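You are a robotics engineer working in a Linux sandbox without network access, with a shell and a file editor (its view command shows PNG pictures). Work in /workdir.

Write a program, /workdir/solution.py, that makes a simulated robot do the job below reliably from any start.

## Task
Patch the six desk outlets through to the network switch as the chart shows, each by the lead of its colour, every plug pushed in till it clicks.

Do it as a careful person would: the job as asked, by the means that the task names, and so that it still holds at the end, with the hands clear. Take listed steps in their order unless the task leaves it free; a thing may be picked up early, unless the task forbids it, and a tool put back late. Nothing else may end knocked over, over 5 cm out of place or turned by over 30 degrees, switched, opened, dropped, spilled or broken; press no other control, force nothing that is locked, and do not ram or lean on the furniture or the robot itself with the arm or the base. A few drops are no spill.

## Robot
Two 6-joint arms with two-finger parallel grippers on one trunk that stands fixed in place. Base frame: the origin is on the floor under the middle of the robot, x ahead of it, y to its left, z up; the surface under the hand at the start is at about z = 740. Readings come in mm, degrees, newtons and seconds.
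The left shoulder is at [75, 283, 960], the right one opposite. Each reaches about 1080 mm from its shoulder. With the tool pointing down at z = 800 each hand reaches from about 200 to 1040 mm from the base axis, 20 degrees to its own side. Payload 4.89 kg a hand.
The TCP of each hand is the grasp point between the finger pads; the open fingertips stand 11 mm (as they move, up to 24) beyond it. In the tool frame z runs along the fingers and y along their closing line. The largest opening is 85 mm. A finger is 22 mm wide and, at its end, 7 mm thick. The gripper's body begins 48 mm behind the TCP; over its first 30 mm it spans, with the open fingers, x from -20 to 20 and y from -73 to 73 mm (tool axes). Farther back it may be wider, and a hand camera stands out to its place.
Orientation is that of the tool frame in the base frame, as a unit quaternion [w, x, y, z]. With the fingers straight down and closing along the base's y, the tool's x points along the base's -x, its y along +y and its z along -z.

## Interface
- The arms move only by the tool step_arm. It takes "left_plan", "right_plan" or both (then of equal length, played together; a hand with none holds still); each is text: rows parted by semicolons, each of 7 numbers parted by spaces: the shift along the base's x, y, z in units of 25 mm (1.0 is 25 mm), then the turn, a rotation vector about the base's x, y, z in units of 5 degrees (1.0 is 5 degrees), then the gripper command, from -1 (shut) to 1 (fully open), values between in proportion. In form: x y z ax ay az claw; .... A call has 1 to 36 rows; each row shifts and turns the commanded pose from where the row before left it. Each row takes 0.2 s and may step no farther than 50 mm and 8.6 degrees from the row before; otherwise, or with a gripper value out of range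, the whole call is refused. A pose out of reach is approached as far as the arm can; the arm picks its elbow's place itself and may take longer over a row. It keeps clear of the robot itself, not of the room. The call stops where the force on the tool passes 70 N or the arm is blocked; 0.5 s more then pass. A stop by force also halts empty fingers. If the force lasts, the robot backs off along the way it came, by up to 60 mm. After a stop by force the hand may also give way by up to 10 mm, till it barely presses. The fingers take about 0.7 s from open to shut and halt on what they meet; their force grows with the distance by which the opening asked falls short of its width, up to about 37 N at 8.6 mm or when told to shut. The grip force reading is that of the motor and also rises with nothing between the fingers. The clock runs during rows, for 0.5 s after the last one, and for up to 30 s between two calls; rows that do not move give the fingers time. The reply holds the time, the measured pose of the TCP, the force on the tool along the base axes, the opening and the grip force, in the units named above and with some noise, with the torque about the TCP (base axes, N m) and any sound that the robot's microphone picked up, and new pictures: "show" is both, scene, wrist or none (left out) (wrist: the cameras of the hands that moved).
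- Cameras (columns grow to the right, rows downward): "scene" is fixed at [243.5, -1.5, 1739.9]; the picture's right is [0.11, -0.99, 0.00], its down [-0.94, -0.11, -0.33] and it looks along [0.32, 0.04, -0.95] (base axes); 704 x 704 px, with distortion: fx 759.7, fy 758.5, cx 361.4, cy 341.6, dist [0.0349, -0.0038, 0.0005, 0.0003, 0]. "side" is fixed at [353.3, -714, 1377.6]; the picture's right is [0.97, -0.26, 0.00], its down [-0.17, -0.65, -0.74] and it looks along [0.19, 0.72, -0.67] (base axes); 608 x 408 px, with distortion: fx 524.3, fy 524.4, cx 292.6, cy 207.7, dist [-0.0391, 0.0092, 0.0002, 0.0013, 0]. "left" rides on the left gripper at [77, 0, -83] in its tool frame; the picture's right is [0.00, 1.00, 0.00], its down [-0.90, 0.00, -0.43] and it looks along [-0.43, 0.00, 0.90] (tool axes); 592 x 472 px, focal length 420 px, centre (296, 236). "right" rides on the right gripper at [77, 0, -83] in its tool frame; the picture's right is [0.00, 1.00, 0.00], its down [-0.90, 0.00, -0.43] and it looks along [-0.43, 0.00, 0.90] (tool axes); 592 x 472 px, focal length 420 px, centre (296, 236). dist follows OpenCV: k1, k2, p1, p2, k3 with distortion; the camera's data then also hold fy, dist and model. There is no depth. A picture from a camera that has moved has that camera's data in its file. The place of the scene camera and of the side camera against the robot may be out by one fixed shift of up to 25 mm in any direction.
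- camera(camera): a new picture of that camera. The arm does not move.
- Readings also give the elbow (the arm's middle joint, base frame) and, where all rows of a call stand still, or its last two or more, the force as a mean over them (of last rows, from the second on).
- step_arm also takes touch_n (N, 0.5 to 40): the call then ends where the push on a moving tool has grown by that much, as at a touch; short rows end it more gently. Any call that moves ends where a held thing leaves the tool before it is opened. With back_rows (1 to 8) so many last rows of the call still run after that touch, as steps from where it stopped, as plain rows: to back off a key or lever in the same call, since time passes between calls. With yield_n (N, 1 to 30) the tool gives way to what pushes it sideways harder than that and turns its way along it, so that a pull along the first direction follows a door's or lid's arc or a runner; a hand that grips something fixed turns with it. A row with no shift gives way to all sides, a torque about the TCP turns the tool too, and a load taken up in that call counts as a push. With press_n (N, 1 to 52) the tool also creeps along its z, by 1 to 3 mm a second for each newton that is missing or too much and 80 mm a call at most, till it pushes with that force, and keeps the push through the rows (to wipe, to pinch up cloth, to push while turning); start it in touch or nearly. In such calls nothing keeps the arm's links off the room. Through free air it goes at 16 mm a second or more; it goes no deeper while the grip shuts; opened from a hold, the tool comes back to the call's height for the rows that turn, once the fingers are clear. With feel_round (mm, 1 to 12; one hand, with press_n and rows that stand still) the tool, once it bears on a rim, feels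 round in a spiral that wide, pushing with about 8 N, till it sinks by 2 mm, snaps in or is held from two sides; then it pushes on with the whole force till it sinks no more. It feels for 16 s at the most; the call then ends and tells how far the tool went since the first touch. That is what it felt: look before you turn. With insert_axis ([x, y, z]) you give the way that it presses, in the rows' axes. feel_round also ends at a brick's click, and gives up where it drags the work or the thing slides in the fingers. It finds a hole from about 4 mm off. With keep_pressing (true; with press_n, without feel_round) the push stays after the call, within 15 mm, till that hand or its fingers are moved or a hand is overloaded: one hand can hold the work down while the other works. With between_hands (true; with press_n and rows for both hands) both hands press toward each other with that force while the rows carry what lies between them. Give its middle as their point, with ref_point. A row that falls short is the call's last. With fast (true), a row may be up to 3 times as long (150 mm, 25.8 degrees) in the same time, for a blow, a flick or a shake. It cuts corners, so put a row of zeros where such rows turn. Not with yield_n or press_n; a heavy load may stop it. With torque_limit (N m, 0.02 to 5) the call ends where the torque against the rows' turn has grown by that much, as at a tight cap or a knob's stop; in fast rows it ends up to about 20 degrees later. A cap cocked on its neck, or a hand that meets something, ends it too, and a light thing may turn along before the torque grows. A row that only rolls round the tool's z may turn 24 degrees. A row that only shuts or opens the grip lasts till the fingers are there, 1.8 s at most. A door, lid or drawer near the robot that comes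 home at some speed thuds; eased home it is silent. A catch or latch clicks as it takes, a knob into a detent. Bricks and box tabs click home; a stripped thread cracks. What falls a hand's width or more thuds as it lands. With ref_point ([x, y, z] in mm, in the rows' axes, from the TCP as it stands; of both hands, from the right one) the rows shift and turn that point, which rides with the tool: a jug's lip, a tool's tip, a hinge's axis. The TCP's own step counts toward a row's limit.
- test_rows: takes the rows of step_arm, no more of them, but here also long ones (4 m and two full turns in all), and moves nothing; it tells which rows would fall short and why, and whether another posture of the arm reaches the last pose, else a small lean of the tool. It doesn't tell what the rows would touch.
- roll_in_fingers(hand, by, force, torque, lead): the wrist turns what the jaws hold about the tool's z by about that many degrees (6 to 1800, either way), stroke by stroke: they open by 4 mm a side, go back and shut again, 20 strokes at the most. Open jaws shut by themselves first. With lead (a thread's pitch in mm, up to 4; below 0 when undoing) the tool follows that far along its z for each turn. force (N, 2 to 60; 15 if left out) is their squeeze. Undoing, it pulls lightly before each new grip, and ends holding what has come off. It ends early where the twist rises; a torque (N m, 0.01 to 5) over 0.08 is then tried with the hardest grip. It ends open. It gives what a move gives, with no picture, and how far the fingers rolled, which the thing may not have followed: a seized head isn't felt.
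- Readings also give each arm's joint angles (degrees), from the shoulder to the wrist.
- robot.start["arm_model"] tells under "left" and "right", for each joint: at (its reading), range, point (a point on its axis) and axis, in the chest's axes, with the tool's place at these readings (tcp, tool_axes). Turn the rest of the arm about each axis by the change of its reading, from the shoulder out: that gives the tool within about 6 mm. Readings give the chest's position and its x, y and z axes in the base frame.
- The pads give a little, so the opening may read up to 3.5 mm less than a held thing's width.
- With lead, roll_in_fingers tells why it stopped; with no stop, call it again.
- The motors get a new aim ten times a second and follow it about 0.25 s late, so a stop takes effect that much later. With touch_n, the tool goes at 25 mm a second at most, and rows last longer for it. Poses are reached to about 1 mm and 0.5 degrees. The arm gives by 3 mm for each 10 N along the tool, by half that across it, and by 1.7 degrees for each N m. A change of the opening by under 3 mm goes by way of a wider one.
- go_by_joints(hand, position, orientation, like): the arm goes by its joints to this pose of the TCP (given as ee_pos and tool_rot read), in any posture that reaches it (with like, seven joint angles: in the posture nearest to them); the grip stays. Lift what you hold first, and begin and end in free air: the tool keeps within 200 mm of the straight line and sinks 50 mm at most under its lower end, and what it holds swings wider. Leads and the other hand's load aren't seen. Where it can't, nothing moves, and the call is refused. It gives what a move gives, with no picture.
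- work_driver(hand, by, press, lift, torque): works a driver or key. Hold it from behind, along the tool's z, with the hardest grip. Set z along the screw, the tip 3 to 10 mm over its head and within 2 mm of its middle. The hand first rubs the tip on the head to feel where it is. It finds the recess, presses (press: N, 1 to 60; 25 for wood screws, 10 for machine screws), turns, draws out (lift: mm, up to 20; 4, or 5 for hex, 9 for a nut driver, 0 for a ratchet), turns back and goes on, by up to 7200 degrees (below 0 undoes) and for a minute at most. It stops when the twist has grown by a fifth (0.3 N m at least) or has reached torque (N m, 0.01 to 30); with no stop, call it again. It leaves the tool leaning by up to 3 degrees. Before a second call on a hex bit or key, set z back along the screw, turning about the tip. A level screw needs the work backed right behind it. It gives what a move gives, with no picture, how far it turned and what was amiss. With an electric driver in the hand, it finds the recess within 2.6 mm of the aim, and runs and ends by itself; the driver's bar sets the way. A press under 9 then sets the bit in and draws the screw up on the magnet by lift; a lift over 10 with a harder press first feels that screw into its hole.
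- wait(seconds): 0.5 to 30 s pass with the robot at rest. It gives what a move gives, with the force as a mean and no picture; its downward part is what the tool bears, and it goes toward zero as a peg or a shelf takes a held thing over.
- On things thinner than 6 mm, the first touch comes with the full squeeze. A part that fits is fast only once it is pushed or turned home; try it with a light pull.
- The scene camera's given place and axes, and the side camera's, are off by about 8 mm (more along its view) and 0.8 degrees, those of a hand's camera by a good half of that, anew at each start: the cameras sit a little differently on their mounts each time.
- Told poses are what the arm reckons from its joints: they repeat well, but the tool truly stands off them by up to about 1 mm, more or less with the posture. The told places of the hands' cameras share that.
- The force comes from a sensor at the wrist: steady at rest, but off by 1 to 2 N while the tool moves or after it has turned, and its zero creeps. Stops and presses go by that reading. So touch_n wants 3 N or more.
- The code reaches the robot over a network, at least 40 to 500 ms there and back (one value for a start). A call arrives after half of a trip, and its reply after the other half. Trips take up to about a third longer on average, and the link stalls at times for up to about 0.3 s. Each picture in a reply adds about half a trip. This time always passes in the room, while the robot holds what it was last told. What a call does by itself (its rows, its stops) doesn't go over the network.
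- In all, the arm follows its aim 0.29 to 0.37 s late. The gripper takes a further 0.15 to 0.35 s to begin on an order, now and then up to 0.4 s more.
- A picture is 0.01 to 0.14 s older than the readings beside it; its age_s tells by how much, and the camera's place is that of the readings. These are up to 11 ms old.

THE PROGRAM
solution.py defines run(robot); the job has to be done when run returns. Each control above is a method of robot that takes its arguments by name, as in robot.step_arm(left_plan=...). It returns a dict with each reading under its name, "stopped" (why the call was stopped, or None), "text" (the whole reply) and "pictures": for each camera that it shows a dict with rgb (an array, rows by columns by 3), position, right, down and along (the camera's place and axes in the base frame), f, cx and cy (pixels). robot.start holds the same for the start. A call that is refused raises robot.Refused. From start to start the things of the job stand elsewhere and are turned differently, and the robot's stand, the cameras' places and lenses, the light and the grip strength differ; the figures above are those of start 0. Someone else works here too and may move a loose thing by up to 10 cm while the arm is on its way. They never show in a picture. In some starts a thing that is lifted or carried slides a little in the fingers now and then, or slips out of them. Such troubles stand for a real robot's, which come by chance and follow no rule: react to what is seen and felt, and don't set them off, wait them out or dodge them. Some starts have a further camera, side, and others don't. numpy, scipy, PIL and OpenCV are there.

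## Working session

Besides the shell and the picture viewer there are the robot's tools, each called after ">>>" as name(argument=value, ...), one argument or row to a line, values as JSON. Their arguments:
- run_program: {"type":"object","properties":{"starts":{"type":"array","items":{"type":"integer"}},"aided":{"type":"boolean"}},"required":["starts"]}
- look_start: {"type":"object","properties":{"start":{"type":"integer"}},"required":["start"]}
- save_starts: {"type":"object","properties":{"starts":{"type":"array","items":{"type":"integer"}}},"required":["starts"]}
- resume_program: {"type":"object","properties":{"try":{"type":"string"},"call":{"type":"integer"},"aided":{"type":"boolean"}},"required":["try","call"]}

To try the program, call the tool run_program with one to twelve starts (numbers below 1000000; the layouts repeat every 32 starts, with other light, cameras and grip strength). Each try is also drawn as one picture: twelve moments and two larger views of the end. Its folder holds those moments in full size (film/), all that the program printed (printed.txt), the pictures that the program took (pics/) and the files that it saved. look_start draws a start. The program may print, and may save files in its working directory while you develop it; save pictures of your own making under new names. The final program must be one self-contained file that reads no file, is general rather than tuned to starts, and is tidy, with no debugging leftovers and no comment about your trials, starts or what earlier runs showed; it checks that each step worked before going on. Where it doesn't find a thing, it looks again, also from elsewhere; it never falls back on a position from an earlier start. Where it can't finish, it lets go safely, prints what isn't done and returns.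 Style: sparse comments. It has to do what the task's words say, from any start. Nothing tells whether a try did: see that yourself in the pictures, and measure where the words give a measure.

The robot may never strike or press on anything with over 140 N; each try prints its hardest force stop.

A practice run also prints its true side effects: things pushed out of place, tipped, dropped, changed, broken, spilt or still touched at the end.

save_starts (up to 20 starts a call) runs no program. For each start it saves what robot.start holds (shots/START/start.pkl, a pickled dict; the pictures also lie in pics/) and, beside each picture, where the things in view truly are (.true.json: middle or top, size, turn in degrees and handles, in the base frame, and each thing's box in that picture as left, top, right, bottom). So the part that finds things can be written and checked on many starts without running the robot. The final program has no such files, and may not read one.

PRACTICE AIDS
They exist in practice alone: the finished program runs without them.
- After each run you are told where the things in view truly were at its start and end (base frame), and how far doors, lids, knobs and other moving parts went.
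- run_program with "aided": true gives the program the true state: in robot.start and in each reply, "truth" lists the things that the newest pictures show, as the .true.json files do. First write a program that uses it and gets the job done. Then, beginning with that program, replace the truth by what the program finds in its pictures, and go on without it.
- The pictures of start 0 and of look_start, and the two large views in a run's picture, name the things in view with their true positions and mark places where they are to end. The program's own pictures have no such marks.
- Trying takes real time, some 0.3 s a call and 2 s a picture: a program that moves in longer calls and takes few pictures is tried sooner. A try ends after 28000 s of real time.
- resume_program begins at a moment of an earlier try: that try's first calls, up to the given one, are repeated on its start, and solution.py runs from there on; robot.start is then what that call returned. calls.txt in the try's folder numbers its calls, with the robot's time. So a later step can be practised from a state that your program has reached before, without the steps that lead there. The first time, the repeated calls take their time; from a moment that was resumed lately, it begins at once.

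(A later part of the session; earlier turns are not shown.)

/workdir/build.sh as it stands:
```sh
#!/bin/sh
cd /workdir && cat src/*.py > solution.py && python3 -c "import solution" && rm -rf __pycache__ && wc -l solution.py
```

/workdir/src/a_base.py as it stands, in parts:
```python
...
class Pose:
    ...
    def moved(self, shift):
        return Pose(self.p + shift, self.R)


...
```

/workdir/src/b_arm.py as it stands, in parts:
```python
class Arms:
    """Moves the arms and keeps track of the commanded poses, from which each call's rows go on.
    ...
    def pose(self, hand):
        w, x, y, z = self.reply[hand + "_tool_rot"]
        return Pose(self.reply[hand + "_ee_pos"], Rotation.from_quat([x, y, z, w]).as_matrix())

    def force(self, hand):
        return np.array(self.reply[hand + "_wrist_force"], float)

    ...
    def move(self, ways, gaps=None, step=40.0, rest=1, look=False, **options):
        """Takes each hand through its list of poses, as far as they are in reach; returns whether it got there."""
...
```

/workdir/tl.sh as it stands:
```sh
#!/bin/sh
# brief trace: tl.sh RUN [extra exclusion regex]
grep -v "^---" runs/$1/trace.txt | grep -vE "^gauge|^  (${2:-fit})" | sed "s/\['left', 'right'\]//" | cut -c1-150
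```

>>> run_program(
  starts=[34,35,36,39,40,41,42,43,44,46],
)

```text
start 34: the program ran to its end; ended at 664 s after 379 calls; force stops 0; side effects: none; picture: runs/019_start34/film.png
truly, at the start (base frame, mm): patch lead middle [645.0, 30.0, 744.0]; patch plug middle [605.0, 291.0, 745.0], turned -162.0 degrees; patch plug middle [687.0, -231.0, 746.0], turned 16.0 degrees; patch lead middle [446.0, -99.0, 744.0]; patch plug middle [425.0, 166.0, 745.0], turned -175.0 degrees; patch plug middle [468.0, -362.0, 746.0], turned 6.0 degrees; patch lead middle [662.0, -92.0, 743.0]; patch plug middle [658.0, 173.0, 745.0], turned -179.0 degrees; patch plug middle [667.0, -357.0, 745.0], turned 1.0 degrees; patch lead middle [565.0, -6.0, 743.0]; patch plug middle [572.0, 259.0, 745.0], turned 179.0 degrees; patch plug middle [559.0, -271.0, 745.0], turned -1.0 degrees; patch lead middle [603.0, -84.0, 745.0]; patch plug middle [688.0, 165.0, 746.0], turned 153.0 degrees; patch plug middle [563.0, -343.0, 745.0], turned -5.0 degrees; patch lead middle [487.0, -64.0, 743.0]
truly, at the end (base frame, mm): patch lead middle [635.0, 41.0, 785.0]; patch plug middle [733.0, -97.0, 787.0], turned -90.0 degrees; patch plug middle [697.0, 165.0, 787.0], turned 87.0 degrees; patch lead middle [653.0, 49.0, 794.0]; patch plug middle [697.0, 216.0, 787.0], turned 90.0 degrees; patch plug middle [733.0, -132.0, 787.0], turned -90.0 degrees; patch lead middle [630.0, -32.0, 784.0]; patch plug middle [697.0, 85.0, 787.0], turned 95.0 degrees; patch plug middle [733.0, -168.0, 787.0], turned -89.0 degrees; patch lead middle [654.0, -30.0, 800.0]; patch plug middle [733.0, -203.0, 787.0], turned -89.0 degrees; patch plug middle [697.0, 139.0, 787.0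], turned 85.0 degrees; patch lead middle [634.0, -95.0, 787.0]; patch plug middle [734.0, -238.0, 787.0], turned -90.0 degrees; patch plug middle [697.0, 34.0, 787.0], turned 90.0 degrees; patch lead middle [663.0, -75.0, 809.0]
END t=664 {'snap': 12, 'pop': 0} {}

start 35: the program ran to its end; ended at 584 s after 331 calls; force stops 0; side effects: none; picture: runs/019_start35/film.png
truly, at the start (base frame, mm): patch lead middle [564.0, -148.0, 743.0]; patch plug middle [570.0, 117.0, 745.0], turned 179.0 degrees; patch plug middle [557.0, -413.0, 745.0], turned -1.0 degrees; patch lead middle [440.0, -85.0, 743.0]; patch plug middle [459.0, 180.0, 745.0], turned 176.0 degrees; patch plug middle [422.0, -349.0, 745.0], turned -4.0 degrees; patch lead middle [650.0, -112.0, 743.0]; patch plug middle [650.0, 153.0, 745.0], turned -180.0 degrees; patch plug middle [653.0, -377.0, 745.0], turned 0.0 degrees; patch lead middle [596.0, -11.0, 743.0]; patch plug middle [599.0, 254.0, 745.0], turned 179.0 degrees; patch plug middle [594.0, -276.0, 745.0], turned -1.0 degrees; patch lead middle [643.0, -105.0, 744.0]; patch plug middle [685.0, 156.0, 745.0], turned 170.0 degrees; patch plug middle [615.0, -368.0, 745.0], turned -6.0 degrees; patch lead middle [523.0, -145.0, 743.0]
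truly, at the end (base frame, mm): patch lead middle [629.0, -11.0, 786.0]; patch plug middle [697.0, 114.0, 787.0], turned 89.0 degrees; patch plug middle [733.0, -147.0, 787.0], turned -90.0 degrees; patch lead middle [661.0, -2.0, 795.0]; patch plug middle [697.0, 166.0, 787.0], turned 90.0 degrees; patch plug middle [733.0, -182.0, 787.0], turned -91.0 degrees; patch lead middle [631.0, -90.0, 788.0]; patch plug middle [733.0, -218.0, 787.0], turned -90.0 degrees; patch plug middle [697.0, 36.0, 786.0], turned 92.0 degrees; patch lead middle [649.0, -80.0, 804.0]; patch plug middle [697.0, 88.0, 787.0], turned 88.0 degrees; patch plug middle [733.0, -253.0, 787.0], turned -89.0 degrees; patch lead middle [630.0, -146.0, 794.0]; patch plug middle [733.0, -287.0, 787.0], turned -90.0 degrees; patch plug middle [697.0, -16.0, 787.0], turned 90.0 degrees; patch lead middle [661.0, -126.0, 814.0]
END t=584 {'snap': 12, 'pop': 0} {}

start 36: the program ran to its end; ended at 553 s after 313 calls; force stops 0; side effects: none; picture: runs/019_start36/film.png
truly, at the start (base frame, mm): patch lead middle [588.0, -28.0, 743.0]; patch plug middle [600.0, 237.0, 745.0], turned 177.0 degrees; patch plug middle [576.0, -292.0, 745.0], turned -3.0 degrees; patch lead middle [418.0, -85.0, 743.0]; patch plug middle [435.0, 179.0, 745.0], turned 177.0 degrees; patch plug middle [403.0, -350.0, 745.0], turned -3.0 degrees; patch lead middle [692.0, -46.0, 743.0]; patch plug middle [711.0, 218.0, 745.0], turned 176.0 degrees; patch plug middle [676.0, -311.0, 745.0], turned -4.0 degrees; patch lead middle [535.0, -129.0, 744.0]; patch plug middle [529.0, 136.0, 751.0], turned -179.0 degrees; patch plug middle [540.0, -394.0, 745.0], turned 0.0 degrees; patch lead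 middle [639.0, -102.0, 743.0]; patch plug middle [691.0, 158.0, 745.0], turned 168.0 degrees; patch plug middle [585.0, -362.0, 745.0], turned -12.0 degrees; patch lead middle [505.0, -73.0, 743.0]
truly, at the end (base frame, mm): patch lead middle [631.0, -10.0, 787.0]; patch plug middle [697.0, 114.0, 787.0], turned 88.0 degrees; patch plug middle [733.0, -147.0, 787.0], turned -90.0 degrees; patch lead middle [661.0, -2.0, 795.0]; patch plug middle [697.0, 166.0, 787.0], turned 90.0 degrees; patch plug middle [733.0, -183.0, 787.0], turned -89.0 degrees; patch lead middle [633.0, -89.0, 789.0]; patch plug middle [733.0, -218.0, 787.0], turned -89.0 degrees; patch plug middle [697.0, 35.0, 787.0], turned 93.0 degrees; patch lead middle [648.0, -82.0, 802.0]; patch plug middle [733.0, -252.0, 787.0], turned -90.0 degrees; patch plug middle [697.0, 88.0, 787.0], turned 88.0 degrees; patch lead middle [630.0, -146.0, 792.0]; patch plug middle [733.0, -287.0, 787.0], turned -90.0 degrees; patch plug middle [697.0, -16.0, 787.0], turned 90.0 degrees; patch lead middle [662.0, -132.0, 812.0]
END t=553 {'snap': 12, 'pop': 0} {}

start 39: the program ran to its end; ended at 1309 s after 709 calls; force stops 0; side effects: none; picture: runs/019_start39/film.png
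truly, at the start (base frame, mm): patch lead middle [610.0, 25.0, 744.0]; patch plug middle [631.0, 289.0, 745.0], turned 175.0 degrees; patch plug middle [554.0, -230.0, 746.0], turned -25.0 degrees; patch lead middle [423.0, -20.0, 743.0]; patch plug middle [480.0, 239.0, 745.0], turned 175.0 degrees; patch plug middle [373.0, -280.0, 745.0], turned -12.0 degrees; patch lead middle [670.0, -21.0, 743.0]; patch plug middle [683.0, 243.0, 745.0], turned 177.0 degrees; patch plug middle [658.0, -286.0, 745.0], turned -3.0 degrees; patch lead middle [592.0, -75.0, 743.0]; patch plug middle [596.0, 189.0, 745.0], turned 179.0 degrees; patch plug middle [589.0, -340.0, 745.0], turned -3.0 degrees; patch lead middle [619.0, -30.0, 745.0]; patch plug middle [559.0, 223.0, 746.0], turned -154.0 degrees; patch plug middle [626.0, -293.0, 745.0], turned -1.0 degrees; patch lead middle [443.0, -80.0, 744.0]
truly, at the end (base frame, mm): patch lead middle [631.0, 35.0, 784.0]; patch plug middle [733.0, -97.0, 787.0], turned -90.0 degrees; patch plug middle [697.0, 164.0, 787.0], turned 89.0 degrees; patch lead middle [651.0, 42.0, 797.0]; patch plug middle [733.0, -132.0, 787.0], turned -90.0 degrees; patch plug middle [697.0, 216.0, 787.0], turned 90.0 degrees; patch lead middle [630.0, -43.0, 788.0]; patch plug middle [733.0, -167.0, 787.0], turned -89.0 degrees; patch plug middle [697.0, 85.0, 787.0], turned 94.0 degrees; patch lead middle [656.0, -30.0, 805.0]; patch plug middle [733.0, -202.0, 787.0], turned -90.0 degrees; patch plug middle [697.0, 139.0, 787.0], turned 87.0 degrees; patch lead middle [630.0, -95.0, 789.0]; patch plug middle [733.0, -237.0, 787.0], turned -89.0 degrees; patch plug middle [697.0, 34.0, 787.0], turned 90.0 degrees; patch lead middle [482.0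, 32.0, 754.0]
END t=1309 {'snap': 11, 'pop': 0} {'purple': {'right'}}

start 40: the program ran to its end; ended at 814 s after 399 calls; force stops 0; side effects: none; picture: runs/019_start40/film.png
truly, at the start (base frame, mm): patch lead middle [576.0, 19.0, 743.0]; patch plug middle [574.0, 282.0, 745.0], turned -169.0 degrees; patch plug middle [570.0, -245.0, 745.0], turned 1.0 degrees; patch lead middle [453.0, -7.0, 746.0]; patch plug middle [449.0, 258.0, 745.0], turned -177.0 degrees; patch plug middle [473.0, -270.0, 746.0], turned 10.0 degrees; patch lead middle [635.0, -92.0, 743.0]; patch plug middle [655.0, 172.0, 745.0], turned 174.0 degrees; patch plug middle [624.0, -357.0, 745.0], turned -2.0 degrees; patch lead middle [576.0, -80.0, 745.0]; patch plug middle [545.0, 182.0, 745.0], turned -170.0 degrees; patch plug middle [592.0, -345.0, 745.0], turned 2.0 degrees; patch lead middle [620.0, 5.0, 743.0]; patch plug middle [639.0, 269.0, 745.0], turned 177.0 degrees; patch plug middle [601.0, -260.0, 745.0], turned -4.0 degrees; patch lead middle [464.0, -54.0, 744.0]
truly, at the end (base frame, mm): patch lead middle [636.0, 41.0, 786.0]; patch plug middle [733.0, -97.0, 787.0], turned -89.0 degrees; patch plug middle [697.0, 165.0, 787.0], turned 89.0 degrees; patch lead middle [657.0, 49.0, 795.0]; patch plug middle [697.0, 216.0, 788.0], turned 90.0 degrees; patch plug middle [734.0, -132.0, 787.0], turned -90.0 degrees; patch lead middle [636.0, -39.0, 789.0]; patch plug middle [734.0, -167.0, 787.0], turned -91.0 degrees; patch plug middle [697.0, 86.0, 787.0], turned 92.0 degrees; patch lead middle [652.0, -32.0, 803.0]; patch plug middle [734.0, -202.0, 787.0], turned -90.0 degrees; patch plug middle [697.0, 139.0, 787.0],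 turned 88.0 degrees; patch lead middle [638.0, -101.0, 791.0]; patch plug middle [697.0, 34.0, 787.0], turned 90.0 degrees; patch plug middle [734.0, -237.0, 787.0], turned -89.0 degrees; patch lead middle [668.0, -75.0, 818.0]
END t=814 {'snap': 12, 'pop': 0} {}

start 41: the program ran to its end; ended at 634 s after 366 calls; force stops 0; side effects: none; picture: runs/019_start41/film.png
truly, at the start (base frame, mm): patch lead middle [581.0, -38.0, 743.0]; patch plug middle [581.0, 227.0, 745.0], turned -180.0 degrees; patch plug middle [581.0, -303.0, 745.0], turned 0.0 degrees; patch lead middle [453.0, -12.0, 745.0]; patch plug middle [405.0, 248.0, 745.0], turned -172.0 degrees; patch plug middle [545.0, -256.0, 752.0], turned 33.0 degrees; patch lead middle [651.0, -18.0, 743.0]; patch plug middle [659.0, 247.0, 745.0], turned 178.0 degrees; patch plug middle [644.0, -283.0, 745.0], turned -2.0 degrees; patch lead middle [548.0, -42.0, 743.0]; patch plug middle [548.0, 223.0, 745.0], turned 180.0 degrees; patch plug middle [548.0, -307.0, 745.0], turned 0.0 degrees; patch lead middle [617.0, 30.0, 743.0]; patch plug middle [619.0, 295.0, 745.0], turned 180.0 degrees; patch plug middle [615.0, -235.0, 745.0], turned 0.0 degrees; patch lead middle [485.0, -97.0, 743.0]
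truly, at the end (base frame, mm): patch lead middle [638.0, 42.0, 785.0]; patch plug middle [697.0, 165.0, 787.0], turned 87.0 degrees; patch plug middle [734.0, -97.0, 787.0], turned -91.0 degrees; patch lead middle [654.0, 50.0, 793.0]; patch plug middle [697.0, 216.0, 787.0], turned 90.0 degrees; patch plug middle [734.0, -132.0, 787.0], turned -87.0 degrees; patch lead middle [630.0, -33.0, 785.0]; patch plug middle [697.0, 86.0, 787.0], turned 92.0 degrees; patch plug middle [733.0, -168.0, 787.0], turned -89.0 degrees; patch lead middle [654.0, -31.0, 801.0]; patch plug middle [734.0, -203.0, 787.0], turned -90.0 degrees; patch plug middle [697.0, 138.0, 787.0], turned 88.0 degrees; patch lead middle [636.0, -101.0, 789.0]; patch plug middle [697.0, 34.0, 787.0], turned 90.0 degrees; patch plug middle [734.0, -237.0, 787.0], turned -90.0 degrees; patch lead middle [665.0, -76.0, 811.0]
END t=634 {'snap': 12, 'pop': 0} {}

start 42: the program ran to its end; ended at 611 s after 345 calls; force stops 0; side effects: none; picture: runs/019_start42/film.png
truly, at the start (base frame, mm): patch lead middle [572.0, 7.0, 745.0]; patch plug middle [668.0, 251.0, 746.0], turned 152.0 degrees; patch plug middle [526.0, -252.0, 745.0], turned -2.0 degrees; patch lead middle [446.0, 48.0, 743.0]; patch plug middle [414.0, 312.0, 745.0], turned -173.0 degrees; patch plug middle [478.0, -215.0, 745.0], turned 7.0 degrees; patch lead middle [657.0, -46.0, 743.0]; patch plug middle [667.0, 219.0, 745.0], turned 177.0 degrees; patch plug middle [650.0, -311.0, 745.0], turned -2.0 degrees; patch lead middle [565.0, 42.0, 743.0]; patch plug middle [557.0, 306.0, 745.0], turned -176.0 degrees; patch plug middle [553.0, -222.0, 745.0], turned -3.0 degrees; patch lead middle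 [605.0, 49.0, 743.0]; patch plug middle [620.0, 314.0, 745.0], turned 174.0 degrees; patch plug middle [593.0, -215.0, 745.0], turned -1.0 degrees; patch lead middle [616.0, -13.0, 743.0]
truly, at the end (base frame, mm): patch lead middle [636.0, 91.0, 786.0]; patch plug middle [734.0, -47.0, 787.0], turned -90.0 degrees; patch plug middle [697.0, 214.0, 787.0], turned 88.0 degrees; patch lead middle [654.0, 99.0, 794.0]; patch plug middle [697.0, 266.0, 787.0], turned 90.0 degrees; patch plug middle [733.0, -82.0, 787.0], turned -90.0 degrees; patch lead middle [635.0, 11.0, 788.0]; patch plug middle [734.0, -117.0, 787.0], turned -90.0 degrees; patch plug middle [697.0, 135.0, 787.0], turned 93.0 degrees; patch lead middle [650.0, 21.0, 800.0]; patch plug middle [697.0, 189.0, 787.0], turned 87.0 degrees; patch plug middle [734.0, -153.0, 787.0], turned -90.0 degrees; patch lead middle [634.0, -45.0, 789.0]; patch plug middle [734.0, -188.0, 787.0], turned -90.0 degrees; patch plug middle [697.0, 84.0, 787.0], turned 90.0 degrees; patch lead middle [663.0, -26.0, 811.0]
END t=611 {'snap': 12, 'pop': 0} {}

start 43: the program ran to its end; ended at 718 s after 397 calls; force stops 0; side effects: none; picture: runs/019_start43/film.png
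truly, at the start (base frame, mm): patch lead middle [653.0, -50.0, 743.0]; patch plug middle [631.0, 214.0, 745.0], turned -175.0 degrees; patch plug middle [675.0, -314.0, 745.0], turned 5.0 degrees; patch lead middle [462.0, -36.0, 743.0]; patch plug middle [516.0, 224.0, 745.0], turned 168.0 degrees; patch plug middle [408.0, -295.0, 745.0], turned -12.0 degrees; patch lead middle [696.0, 63.0, 743.0]; patch plug middle [693.0, 328.0, 745.0], turned -179.0 degrees; patch plug middle [700.0, -202.0, 745.0], turned 1.0 degrees; patch lead middle [610.0, -10.0, 743.0]; patch plug middle [596.0, 254.0, 745.0], turned -177.0 degrees; patch plug middle [624.0, -275.0, 745.0], turned 3.0 degrees; patch lead middle [666.0, 9.0, 743.0]; patch plug middle [645.0, 273.0, 745.0], turned -176.0 degrees; patch plug middle [686.0, -255.0, 745.0], turned 4.0 degrees; patch lead middle [576.0, 1.0, 743.0]
truly, at the end (base frame, mm): patch lead middle [679.0, 90.0, 786.0]; patch plug middle [783.0, -47.0, 787.0], turned -90.0 degrees; patch plug middle [747.0, 214.0, 787.0], turned 89.0 degrees; patch lead middle [711.0, 99.0, 794.0]; patch plug middle [747.0, 266.0, 787.0], turned 90.0 degrees; patch plug middle [784.0, -82.0, 787.0], turned -89.0 degrees; patch lead middle [682.0, 12.0, 788.0]; patch plug middle [783.0, -117.0, 787.0], turned -90.0 degrees; patch plug middle [747.0, 135.0, 787.0], turned 93.0 degrees; patch lead middle [697.0, 19.0, 800.0]; patch plug middle [783.0, -152.0, 787.0], turned -90.0 degrees; patch plug middle [747.0, 189.0, 787.0], turned 87.0 degrees; patch lead middle [677.0, -47.0, 790.0]; patch plug middle [783.0, -187.0, 787.0], turned -90.0 degrees; patch plug middle [747.0, 84.0, 787.0], turned 90.0 degrees; patch lead middle [707.0, -25.0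, 809.0]
END t=718 {'snap': 12, 'pop': 0} {}

start 44: the program ran to its end; ended at 713 s after 331 calls; force stops 0; side effects: none; picture: runs/019_start44/film.png
truly, at the start (base frame, mm): patch lead middle [537.0, -42.0, 743.0]; patch plug middle [581.0, 219.0, 745.0], turned 173.0 degrees; patch plug middle [488.0, -302.0, 745.0], turned -11.0 degrees; patch lead middle [508.0, 93.0, 744.0]; patch plug middle [539.0, 355.0, 745.0], turned 172.0 degrees; patch plug middle [444.0, -161.0, 746.0], turned -23.0 degrees; patch lead middle [682.0, -1.0, 743.0]; patch plug middle [685.0, 264.0, 745.0], turned 180.0 degrees; patch plug middle [681.0, -266.0, 745.0], turned -1.0 degrees; patch lead middle [557.0, -29.0, 744.0]; patch plug middle [531.0, 235.0, 745.0], turned -172.0 degrees; patch plug middle [565.0, -294.0, 745.0], turned 0.0 degrees; patch lead middle [607.0, 49.0, 743.0]; patch plug middle [589.0, 313.0, 745.0], turned -176.0 degrees; patch plug middle [624.0, -215.0, 745.0], turned 4.0 degrees; patch lead middle [484.0, 10.0, 745.0]
truly, at the end (base frame, mm): patch lead middle [643.0, 91.0, 786.0]; patch plug middle [734.0, -47.0, 787.0], turned -90.0 degrees; patch plug middle [697.0, 214.0, 787.0], turned 88.0 degrees; patch lead middle [652.0, 98.0, 793.0]; patch plug middle [697.0, 266.0, 787.0], turned 90.0 degrees; patch plug middle [733.0, -82.0, 787.0], turned -91.0 degrees; patch lead middle [634.0, 11.0, 789.0]; patch plug middle [733.0, -117.0, 787.0], turned -90.0 degrees; patch plug middle [697.0, 135.0, 787.0], turned 93.0 degrees; patch lead middle [649.0, 19.0, 801.0]; patch plug middle [733.0, -152.0, 787.0], turned -90.0 degrees; patch plug middle [697.0, 189.0, 787.0], turned 87.0 degrees; patch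 lead middle [635.0, -51.0, 790.0]; patch plug middle [697.0, 84.0, 787.0], turned 90.0 degrees; patch plug middle [734.0, -187.0, 787.0], turned -90.0 degrees; patch lead middle [663.0, -32.0, 813.0]
END t=713 {'snap': 12, 'pop': 0} {}

start 46: the program ran to its end; ended at 1060 s after 525 calls; force stops 0; side effects: none; picture: runs/019_start46/film.png
truly, at the start (base frame, mm): patch lead middle [686.0, -84.0, 743.0]; patch plug middle [709.0, 179.0, 745.0], turned 180.0 degrees; patch plug middle [643.0, -345.0, 745.0], turned -9.0 degrees; patch lead middle [494.0, -90.0, 743.0]; patch plug middle [465.0, 173.0, 745.0], turned -174.0 degrees; patch plug middle [524.0, -354.0, 745.0], turned 6.0 degrees; patch lead middle [708.0, -4.0, 747.0]; patch plug middle [728.0, 259.0, 745.0], turned -175.0 degrees; patch plug middle [643.0, -258.0, 747.0], turned -23.0 degrees; patch lead middle [656.0, -87.0, 745.0]; patch plug middle [607.0, 172.0, 745.0], turned -168.0 degrees; patch plug middle [706.0, -346.0, 746.0], turned 17.0 degrees; patch lead middle [667.0, -14.0, 746.0]; patch plug middle [668.0, 251.0, 745.0], turned -179.0 degrees; patch plug middle [676.0, -277.0, 747.0], turned 8.0 degrees; patch lead middle [569.0, 24.0, 743.0]
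truly, at the end (base frame, mm): patch lead middle [688.0, 39.0, 786.0]; patch plug middle [784.0, -97.0, 787.0], turned -91.0 degrees; patch plug middle [747.0, 165.0, 787.0], turned 86.0 degrees; patch lead middle [705.0, 48.0, 795.0]; patch plug middle [747.0, 216.0, 787.0], turned 90.0 degrees; patch plug middle [784.0, -132.0, 787.0], turned -90.0 degrees; patch lead middle [686.0, -42.0, 788.0]; patch plug middle [784.0, -167.0, 787.0], turned -90.0 degrees; patch plug middle [747.0, 86.0, 787.0], turned 94.0 degrees; patch lead middle [707.0, -28.0, 806.0]; patch plug middle [747.0, 139.0, 787.0], turned 86.0 degrees; patch plug middle [783.0, -202.0, 787.0], turned -90.0 degrees; patch lead middle [682.0, -95.0, 794.0]; patch plug middle [784.0, -237.0, 787.0], turned -90.0 degrees; patch plug middle [747.0, 34.0, 787.0], turned 90.0 degrees; patch lead middle [715.0, -82.0, 810.0]
END t=1060 {'snap': 12, 'pop': 0} {}
```

```bash
cd /workdir; ./tl.sh 019_start39 "at|in hand|jack|push|seated|shut|fit" | cut -c1-130; grep -m1 shut runs/019_start39/trace.txt; grep -A14 "purple \['left', 'right'\]" runs/019_start39/trace.txt | grep -E "push|in hand" | head -12
```

```text
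t=32 red  buried  
  relay left [631. 295. 745.] back 0.0 q 0 z 764.8 27.7 0
t=84 red    
t=161 yellow  buried  
  relay left [481. 245. 745.] back 0.0 q 0 z 764.8 27.7 0
t=210 yellow    
t=291 yellow ['right']   
t=356 yellow ['right']   
t=419 yellow ['right']   
t=482 yellow ['right']   
t=542 yellow ['right']   
t=606 yellow ['right']   
t=653 green    
  relay right [ 658. -293.  745.] back 0.0 q 0 z 764.8 27.7 0
t=699 green    
t=779 green ['right']   
t=827 blue  buried  
  relay right [ 589. -347.  745.] back 0.0 q 0 z 764.8 27.7 0
t=875 blue    
t=954 blue ['right']   
t=1002 orange    
  patch grasp left 27.7 True
  relay right [ 557. -305.  745.] back 0.0 q 0 z 764.8 27.7 0
t=1050 orange    
t=1114 purple    
t=1194 purple ['right']   
t=1255 purple ['right']   
END t=1309 {'snap': 11, 'pop': 0} {'purple': {'right'}}
  shut [(13.6, 22.4)]
  in hand [ 0.6 -0.1  0.  -1.3 -0.6] 25
  in hand [-1.   0.4 -0.2 -2.  -0.4] 21
  push left -7.6:6 -7.0:10 -5.7:13 -2.4:12 snap
  push right -6.7:2 -5.8:4 -5.0:8 -4.3:11 -3.2:14 -0.6:13 0.9:16 1.9:19 jam
  in hand [-5.6  0.2 -0.  -1.7 -0.7] 62
```

```bash
cd /workdir && grep -E "^t=|push right|seated.*right|in hand" runs/019_start39/trace.txt | cut -c1-130 | head -75 | grep -v "in hand \[ 0\.\|in hand \[-0\." ; for s in 34 35 36 39 40 41 42 43 44 46; do echo $s $(grep -m1 shut runs/019_start$s/trace.txt) rim $(grep -c rim runs/019_start$s/trace.txt) jam $(grep -c jam runs/019_start$s/trace.txt) relay $(grep -c relay runs/019_start$s/trace.txt) pass $(grep -c passed runs/019_start$s/trace.txt) bang $(grep -c '!' runs/019_start$s/trace.txt) lost $(grep -c lost runs/019_start$s/trace.txt); done
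```

```text
t=32 red ['left', 'right'] buried  
t=84 red ['left', 'right']   
  push right -7.2:2 -7.1:8 -7.1:12 rim
  push right -6.9:3 -6.8:9 -6.8:12 rim
  push right -6.8:3 -5.8:5 -5.0:9 -4.0:10 -3.4:14 0.6:13 snap
  seated red right [ 0.8 -0.5  0.1] [-16.   2.  -0.]
t=161 yellow ['left', 'right'] buried  
t=210 yellow ['left', 'right']   
  in hand [-1.1  0.5  0.6 -4.  -0.1] 23
  push right -7.0:2 -5.7:5 -5.2:10 -3.9:12 -2.4:14 -0.1:15 1.6:17 jam
  in hand [-4.9  0.4  0.9 -2.8 -0. ] 38
t=291 yellow ['right']   
  in hand [-1.1  0.2  0.7 -4.3 -0.1] 19
  push right -6.7:2 -5.3:4 -4.8:8 -3.8:11 -2.8:13 -0.3:14 1.2:16 jam
  in hand [-4.7  0.2  0.7 -4.1  0.2] 58
t=356 yellow ['right']   
  in hand [-1.2  0.3  0.8 -4.7 -0.1] 20
  push right -6.8:2 -5.6:4 -4.8:9 -3.8:11 -3.0:14 -0.6:14 1.8:16 jam
  in hand [-5.1  0.1  1.4 -2.7 -0. ] 58
t=419 yellow ['right']   
  push right -6.7:2 -5.5:5 -5.1:8 -4.0:11 -2.7:14 0.1:15 1.7:16 jam
  in hand [-5.6  0.4  0.  -2.3 -0.1] 44
t=482 yellow ['right']   
  push right -6.7:4 -5.7:6 -5.1:10 -3.9:12 -2.7:15 0.1:16 1.7:17 jam
  in hand [-5.5  0.5  0.9 -3.  -0.1] 45
t=542 yellow ['right']   
  in hand [-1.   0.6  0.5 -5.5 -0.3] 23
  push right -6.8:1 -5.6:4 -5.2:7 -4.0:10 -2.8:14 -1.7:16 2.2:13 jam
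  in hand [-4.   0.6  0.9 -3.1 -0. ] 39
t=606 yellow ['right']   
  push right -6.7:3 -5.9:5 -5.3:8 -4.0:11 -3.2:15 0.3:13 snap
  seated yellow right [ 0.4 -0.   0.9] [-18.  -1.  -2.]
t=653 green ['left', 'right']   
t=699 green ['left', 'right']   
  in hand [-1.3  0.3 -0.  -5.2 -0.5] 22
  push right -6.7:2 -5.2:5 -4.7:7 -3.6:11 -3.0:13 -0.6:14 1.2:16 jam
  in hand [-4.3  0.3 -0.  -5.1 -0.8] 95
t=779 green ['right']   
  push right -7.3:3 -7.1:9 -5.0:8 -3.9:11 -3.1:14 0.0:12 snap
  seated green right [ 0.7 -0.4  1.3] [-16.  -2.  -2.]
t=827 blue ['left', 'right'] buried  
t=875 blue ['left', 'right']   
  push right -7.1:2 -5.8:5 -5.0:10 -3.8:11 -2.9:14 -0.1:15 1.7:16 jam
  in hand [-5.   0.5  0.  -3.5 -0.7] 36
t=954 blue ['right']   
  push right -7.2:2 -5.8:4 -5.1:8 -3.9:11 -3.2:13 0.6:11 snap
  seated blue right [ 0.9 -0.5  1.3] [-16.  -3.  -1.]
t=1002 orange ['left', 'right']   
t=1050 orange ['left', 'right']   
  push right -7.0:2 -6.0:5 -5.2:10 -4.3:12 -3.0:16 -0.2:14 snap
  seated orange right [ 1.  -0.7  1.8] [-15.  -1.   0.]
t=1114 purple ['left', 'right']   
  in hand [-1.   0.4 -0.2 -2.  -0.4] 21
  push right -6.7:2 -5.8:4 -5.0:8 -4.3:11 -3.2:14 -0.6:13 0.9:16 1.9:19 jam
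  in hand [-5.6  0.2 -0.  -1.7 -0.7] 62
t=1194 purple ['right']   
  push right -6.8:3 -5.7:6 -5.0:10 -3.9:12 -2.8:16 -0.2:15 1.5:17 jam
  in hand [-5.   0.7  0.  -3.2 -0.6] 54
t=1255 purple ['right']   
  in hand [-1.   0.6 -0.1 -7.  -0.5] 24
34 shut [(13.6, 35.8)] rim 0 jam 0 relay 6 pass 0 bang 0 lost 0
35 shut [(13.6, 34.2), (13.6, 33.4)] rim 0 jam 0 relay 4 pass 0 bang 1 lost 1
36 shut [(13.5, 39.8), (13.5, 40.0)] rim 0 jam 0 relay 3 pass 0 bang 0 lost 0
39 shut [(13.6, 22.4)] rim 2 jam 11 relay 5 pass 0 bang 0 lost 0
40 shut [(13.7, 28.5)] rim 2 jam 0 relay 6 pass 1 bang 0 lost 0
41 shut [(13.7, 31.8), (13.7, 31.7)] rim 0 jam 0 relay 4 pass 0 bang 1 lost 1
42 shut [(13.7, 43.7)] rim 2 jam 0 relay 4 pass 0 bang 0 lost 0
43 shut [(13.7, 26.0)] rim 2 jam 0 relay 5 pass 0 bang 1 lost 1
44 shut [(13.7, 26.9)] rim 0 jam 0 relay 4 pass 0 bang 1 lost 1
46 shut [(13.7, 38.7)] rim 2 jam 0 relay 10 pass 6 bang 0 lost 0
```

```bash
cd /workdir && grep -B1 -A1 "t=210\|t=291" runs/019_start39/trace.txt | grep -- "---"; awk '$2>240 && $2<272' runs/019_start39/calls.txt | tr '\n' ';'
```

```text
--- call 102
--- call 149
118 240.1 s step_arm;119 242.2 s step_arm;120 243.4 s step_arm;121 244.4 s step_arm;122 245.4 s step_arm;123 246.4 s step_arm;124 247.5 s step_arm;125 248.5 s step_arm;126 249.5 s step_arm;127 251.7 s step_arm;128 252.0 s test_rows;129 254.2 s step_arm;130 255.8 s step_arm;131 257.1 s step_arm;132 258.1 s step_arm;133 259.2 s step_arm;134 260.2 s step_arm;135 261.2 s step_arm;136 262.2 s step_arm;137 263.3 s step_arm;138 264.7 s step_arm;139 266.1 s step_arm;140 266.6 s test_rows;141 269.9 s step_arm;142 270.1 s test_rows;
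```

```bash
cd /workdir && cat src/a_base.py src/b_arm.py > solution.py; cat >> solution.py <<'EOF'

def trace_test(t): pass
def trace_reply(r):
    print(np.round(r['right_ee_pos'],1),r['right_wrist_force'],r['right_opening'],[l for l in r['text'].splitlines() if l.startswith('heard')])
def run(robot):
    arms=Arms(robot); h='right'; arms.gap[h]=0
    p=arms.pose(h); trace_reply(robot.start)
    arms.move({h:p},rest=2,look=True)
    arms.move({},{h:17.5},rest=3,look=True)
    p=arms.pose(h)
    arms.aim[h]=p
    top=p.moved([-2,0,23])
    arms.move({h:top},step=8,rest=2,look=True)
    arms.move({},{h:0},rest=3,look=True)
    for k in range(1,9):
        arms.move({h:top.moved(-2.5*k*Z)},rest=0)
        if arms.sounds['snap'] or arms.force(h)[2]>30: break
    arms.move({h:arms.aim[h]},rest=2,look=True)
    arms.move({h:Pose(arms.pose(h).p,top.R)})
    arms.move({},{h:21},rest=3)
    arms.move({h:arms.aim[h]@Pose([0,0,-30])},look=True)
EOF
```

```text
(no output)
```

>>> resume_program(
  try="019_start39",
  call=136,
)

```text
start 39: the program ran to its end; ended at 284 s after 14 calls; force stops 0; side effects: none; picture: runs/020_start39/film.png
truly, at the start (base frame, mm): patch lead middle [610.0, 25.0, 744.0]; patch plug middle [631.0, 289.0, 745.0], turned 175.0 degrees; patch plug middle [554.0, -230.0, 746.0], turned -25.0 degrees; patch lead middle [423.0, -20.0, 743.0]; patch plug middle [480.0, 239.0, 745.0], turned 175.0 degrees; patch plug middle [373.0, -280.0, 745.0], turned -12.0 degrees; patch lead middle [670.0, -21.0, 743.0]; patch plug middle [683.0, 243.0, 745.0], turned 177.0 degrees; patch plug middle [658.0, -286.0, 745.0], turned -3.0 degrees; patch lead middle [592.0, -75.0, 743.0]; patch plug middle [596.0, 189.0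, 745.0], turned 179.0 degrees; patch plug middle [589.0, -340.0, 745.0], turned -3.0 degrees; patch lead middle [619.0, -30.0, 745.0]; patch plug middle [559.0, 223.0, 746.0], turned -154.0 degrees; patch plug middle [626.0, -293.0, 745.0], turned -1.0 degrees; patch lead middle [443.0, -80.0, 744.0]
truly, at the end (base frame, mm): patch lead middle [632.0, 32.0, 797.0]; patch plug middle [733.0, -97.0, 787.0], turned -90.0 degrees; patch plug middle [697.0, 164.0, 787.0], turned 90.0 degrees; patch lead middle [656.0, 41.0, 805.0]; patch plug middle [733.0, -132.0, 787.0], turned -90.0 degrees; patch plug middle [697.0, 216.0, 786.0], turned 90.0 degrees; patch lead middle [670.0, -21.0, 743.0]; patch plug middle [683.0, 243.0, 745.0], turned 177.0 degrees; patch plug middle [658.0, -286.0, 745.0], turned -3.0 degrees; patch lead middle [592.0, -75.0, 743.0]; patch plug middle [596.0, 189.0, 745.0], turned 179.0 degrees; patch plug middle [589.0, -340.0, 745.0], turned -3.0 degrees; patch lead middle [543.0, -28.0, 744.0]; patch plug middle [553.0, 230.0, 745.0], turned 180.0 degrees; patch plug middle [617.0, -266.0, 746.0], turned 40.0 degrees; patch lead middle [463.0, -71.0, 743.0]
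[ 711.1 -132.2  802.4] [1.4, 1.4, 15.4] 13.6 []
[ 711.1 -132.2  802.3] [1.4, 1.7, 15.0] 13.6 []
[ 711.1 -132.3  802.3] [3.5, 0.3, 0.5] 17.6 []
[ 710.4 -132.6  819.2] [4.0, 0.4, 0.5] 17.6 []
[ 710.3 -132.6  819.7] [3.8, 0.7, 2.9] 4.4 []
[ 709.3 -132.3  819.9] [4.3, 0.3, -0.8] 4.4 []
[ 709.4 -132.3  819.7] [3.5, 0.5, 2.3] 4.4 []
[ 708.8 -132.3  818.8] [3.5, 0.2, 7.5] 4.8 []
[ 708.2 -132.3  818.1] [2.0, 0.2, 11.5] 4.8 []
[ 707.9 -131.6  817.3] [1.3, 0.3, 14.9] 4.8 []
[ 708.2 -131.7  813.9] [0.3, 0.2, 13.6] 4.8 ['heard: snap']
[ 708.2 -131.7  813.5] [0.7, 0.3, 13.1] 4.8 []
[ 708.  -131.6  814. ] [3.2, 0.2, 7.0] 4.8 []
[ 708.  -131.7  814.7] [3.2, 0.5, 0.8] 20.8 []
[ 683.7 -131.7  828.5] [3.4, 0.8, 0.1] 20.8 []
```

```bash
cd /workdir && ls runs/020_start39/pics/*right.png; python3 - <<'EOF'
import cv2,glob,numpy as np
f=sorted(glob.glob('/workdir/runs/020_start39/pics/*right.png'))[-6:]
ims=[cv2.convertScaleAbs(cv2.imread(x)[130:430,170:430],alpha=1.3) for x in f]
cv2.imwrite('/tmp/a.png',np.hstack(ims))
EOF
```

```text
runs/020_start39/pics/167_right.png
runs/020_start39/pics/168_right.png
runs/020_start39/pics/169_right.png
runs/020_start39/pics/170_right.png
runs/020_start39/pics/178_right.png
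runs/020_start39/pics/181_right.png
```

View /tmp/a.png

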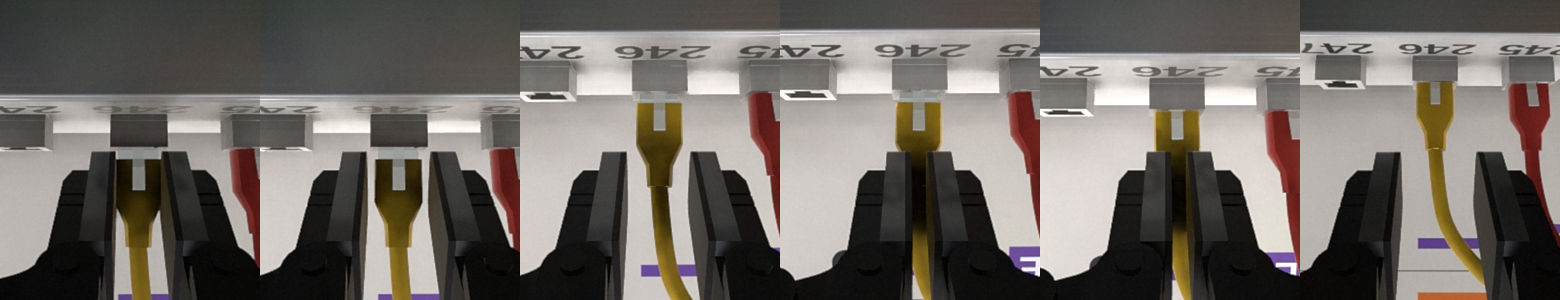

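```bash
cd /workdir && cp solution.py exp_020.py && ./build.sh && wc -l src/*.py solution.py && cat exp_020.py | tail -80
```

```text
1274 solution.py
    81 src/a_base.py
    86 src/b_arm.py
   114 src/c_view.py
   136 src/d_fixtures.py
    71 src/e_chart.py
   104 src/f_leads.py
   121 src/g_plug.py
    64 src/h_grasp.py
   445 src/j_job.py
    52 src/z_exp.py
  1274 solution.py
  2548 total
        track = [{h: self.aim[h] for h in ways}]
        for k in range(max(map(len, ways.values()))):
            legs = {h: (track[-1][h], w[min(k, len(w) - 1)]) for h, w in ways.items()}
            count = max(rows_needed(a, b, step) for a, b in legs.values())
            track += [{h: between(a, b, (i + 1) / count) for h, (a, b) in legs.items()} for i in range(count)]
        track += [track[-1]] * rest
        for first in range(0, len(track) - 1, 36):
            part = track[first:first + 37]
            reach = self.in_reach(part)
            if reach < len(part):
                self.play(part[:reach] + [part[reach - 1]], **options)
                return False
            if not self.play(part, show="wrist" if look and first + 37 >= len(track) else "none", **options):
                return False
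        for hand in ways:
            if rest and np.linalg.norm(track[-1][hand].p - track[0][hand].p) > 15:
                self.aim[hand] = between(self.aim[hand], self.pose(hand), 0.7)
        return True

    def in_reach(self, track):
        """How many of a track's poses the arms can follow."""
        if all(np.linalg.norm(track[0][h].p - poses[h].p) < 60 for poses in track for h in poses):
            return len(track)
        text = self.robot.test_rows(**self.plans(track))["text"]
        trace_test(text)
        return min(map(int, re.findall(r"fall short: rows? (\d+)", text)), default=len(track))

    def play(self, track, **options):
        self.reply = self.robot.step_arm(**self.plans(track), **options)
        for sound in self.sounds:
            self.sounds[sound] += len(re.findall("heard:.*" + sound, self.reply["text"]))
        trace_reply(self.reply)
        astray = self.reply["stopped"] or "out of reach" in self.reply["text"]
        self.aim.update({h: self.pose(h) for h in track[-1]} if astray else track[-1])
        return not astray

    def plans(self, track):
        plans = {}
        for hand in track[0]:
            claw = np.clip(self.gap[hand] / 42.5 - 1, -1, 1)
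            rows = [[*(b[hand].p - a[hand].p) / 25, *turn_of(b[hand].R @ a[hand].R.T) / 5, claw]
                    for a, b in zip(track, track[1:])]
            plans[hand + "_plan"] = ";".join(" ".join("%.5f" % v for v in row) for row in rows)
        return plans


def between(a, b, t):
    """Lean and yaw change apart, so that the wrist never winds up."""
    (lean_a, yaw_a), (lean_b, yaw_b) = lean_and_yaw(a.R), lean_and_yaw(b.R)
    return tool_pose(a.p + t * (b.p - a.p), yaw_a + t * (yaw_b - yaw_a), lean_a + t * (lean_b - lean_a))


def rows_needed(a, b, step):
    (lean_a, yaw_a), (lean_b, yaw_b) = lean_and_yaw(a.R), lean_and_yaw(b.R)
    angle = np.hypot(np.linalg.norm(lean_b - lean_a), yaw_b - yaw_a)
    if max(np.linalg.norm(lean_a), np.linalg.norm(lean_b)) > 20:
        angle = max(angle, 0.85 * (np.linalg.norm(lean_b - lean_a) + abs(yaw_b - yaw_a)))
    return max(1, int(np.ceil(max(np.linalg.norm(b.p - a.p) / step, angle / 8))))


def trace_test(t): pass
def trace_reply(r):
    print(np.round(r['right_ee_pos'],1),r['right_wrist_force'],r['right_opening'],[l for l in r['text'].splitlines() if l.startswith('heard')])
def run(robot):
    arms=Arms(robot); h='right'; arms.gap[h]=0
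    p=arms.pose(h); trace_reply(robot.start)
    arms.move({h:p},rest=2,look=True)
    arms.move({},{h:17.5},rest=3,look=True)
    p=arms.pose(h)
    arms.aim[h]=p
    top=p.moved([-2,0,23])
    arms.move({h:top},step=8,rest=2,look=True)
    arms.move({},{h:0},rest=3,look=True)
    for k in range(1,9):
        arms.move({h:top.moved(-2.5*k*Z)},rest=0)
        if arms.sounds['snap'] or arms.force(h)[2]>30: break
    arms.move({h:arms.aim[h]},rest=2,look=True)
    arms.move({h:Pose(arms.pose(h).p,top.R)})
    arms.move({},{h:21},rest=3)
    arms.move({h:arms.aim[h]@Pose([0,0,-30])},look=True)
```

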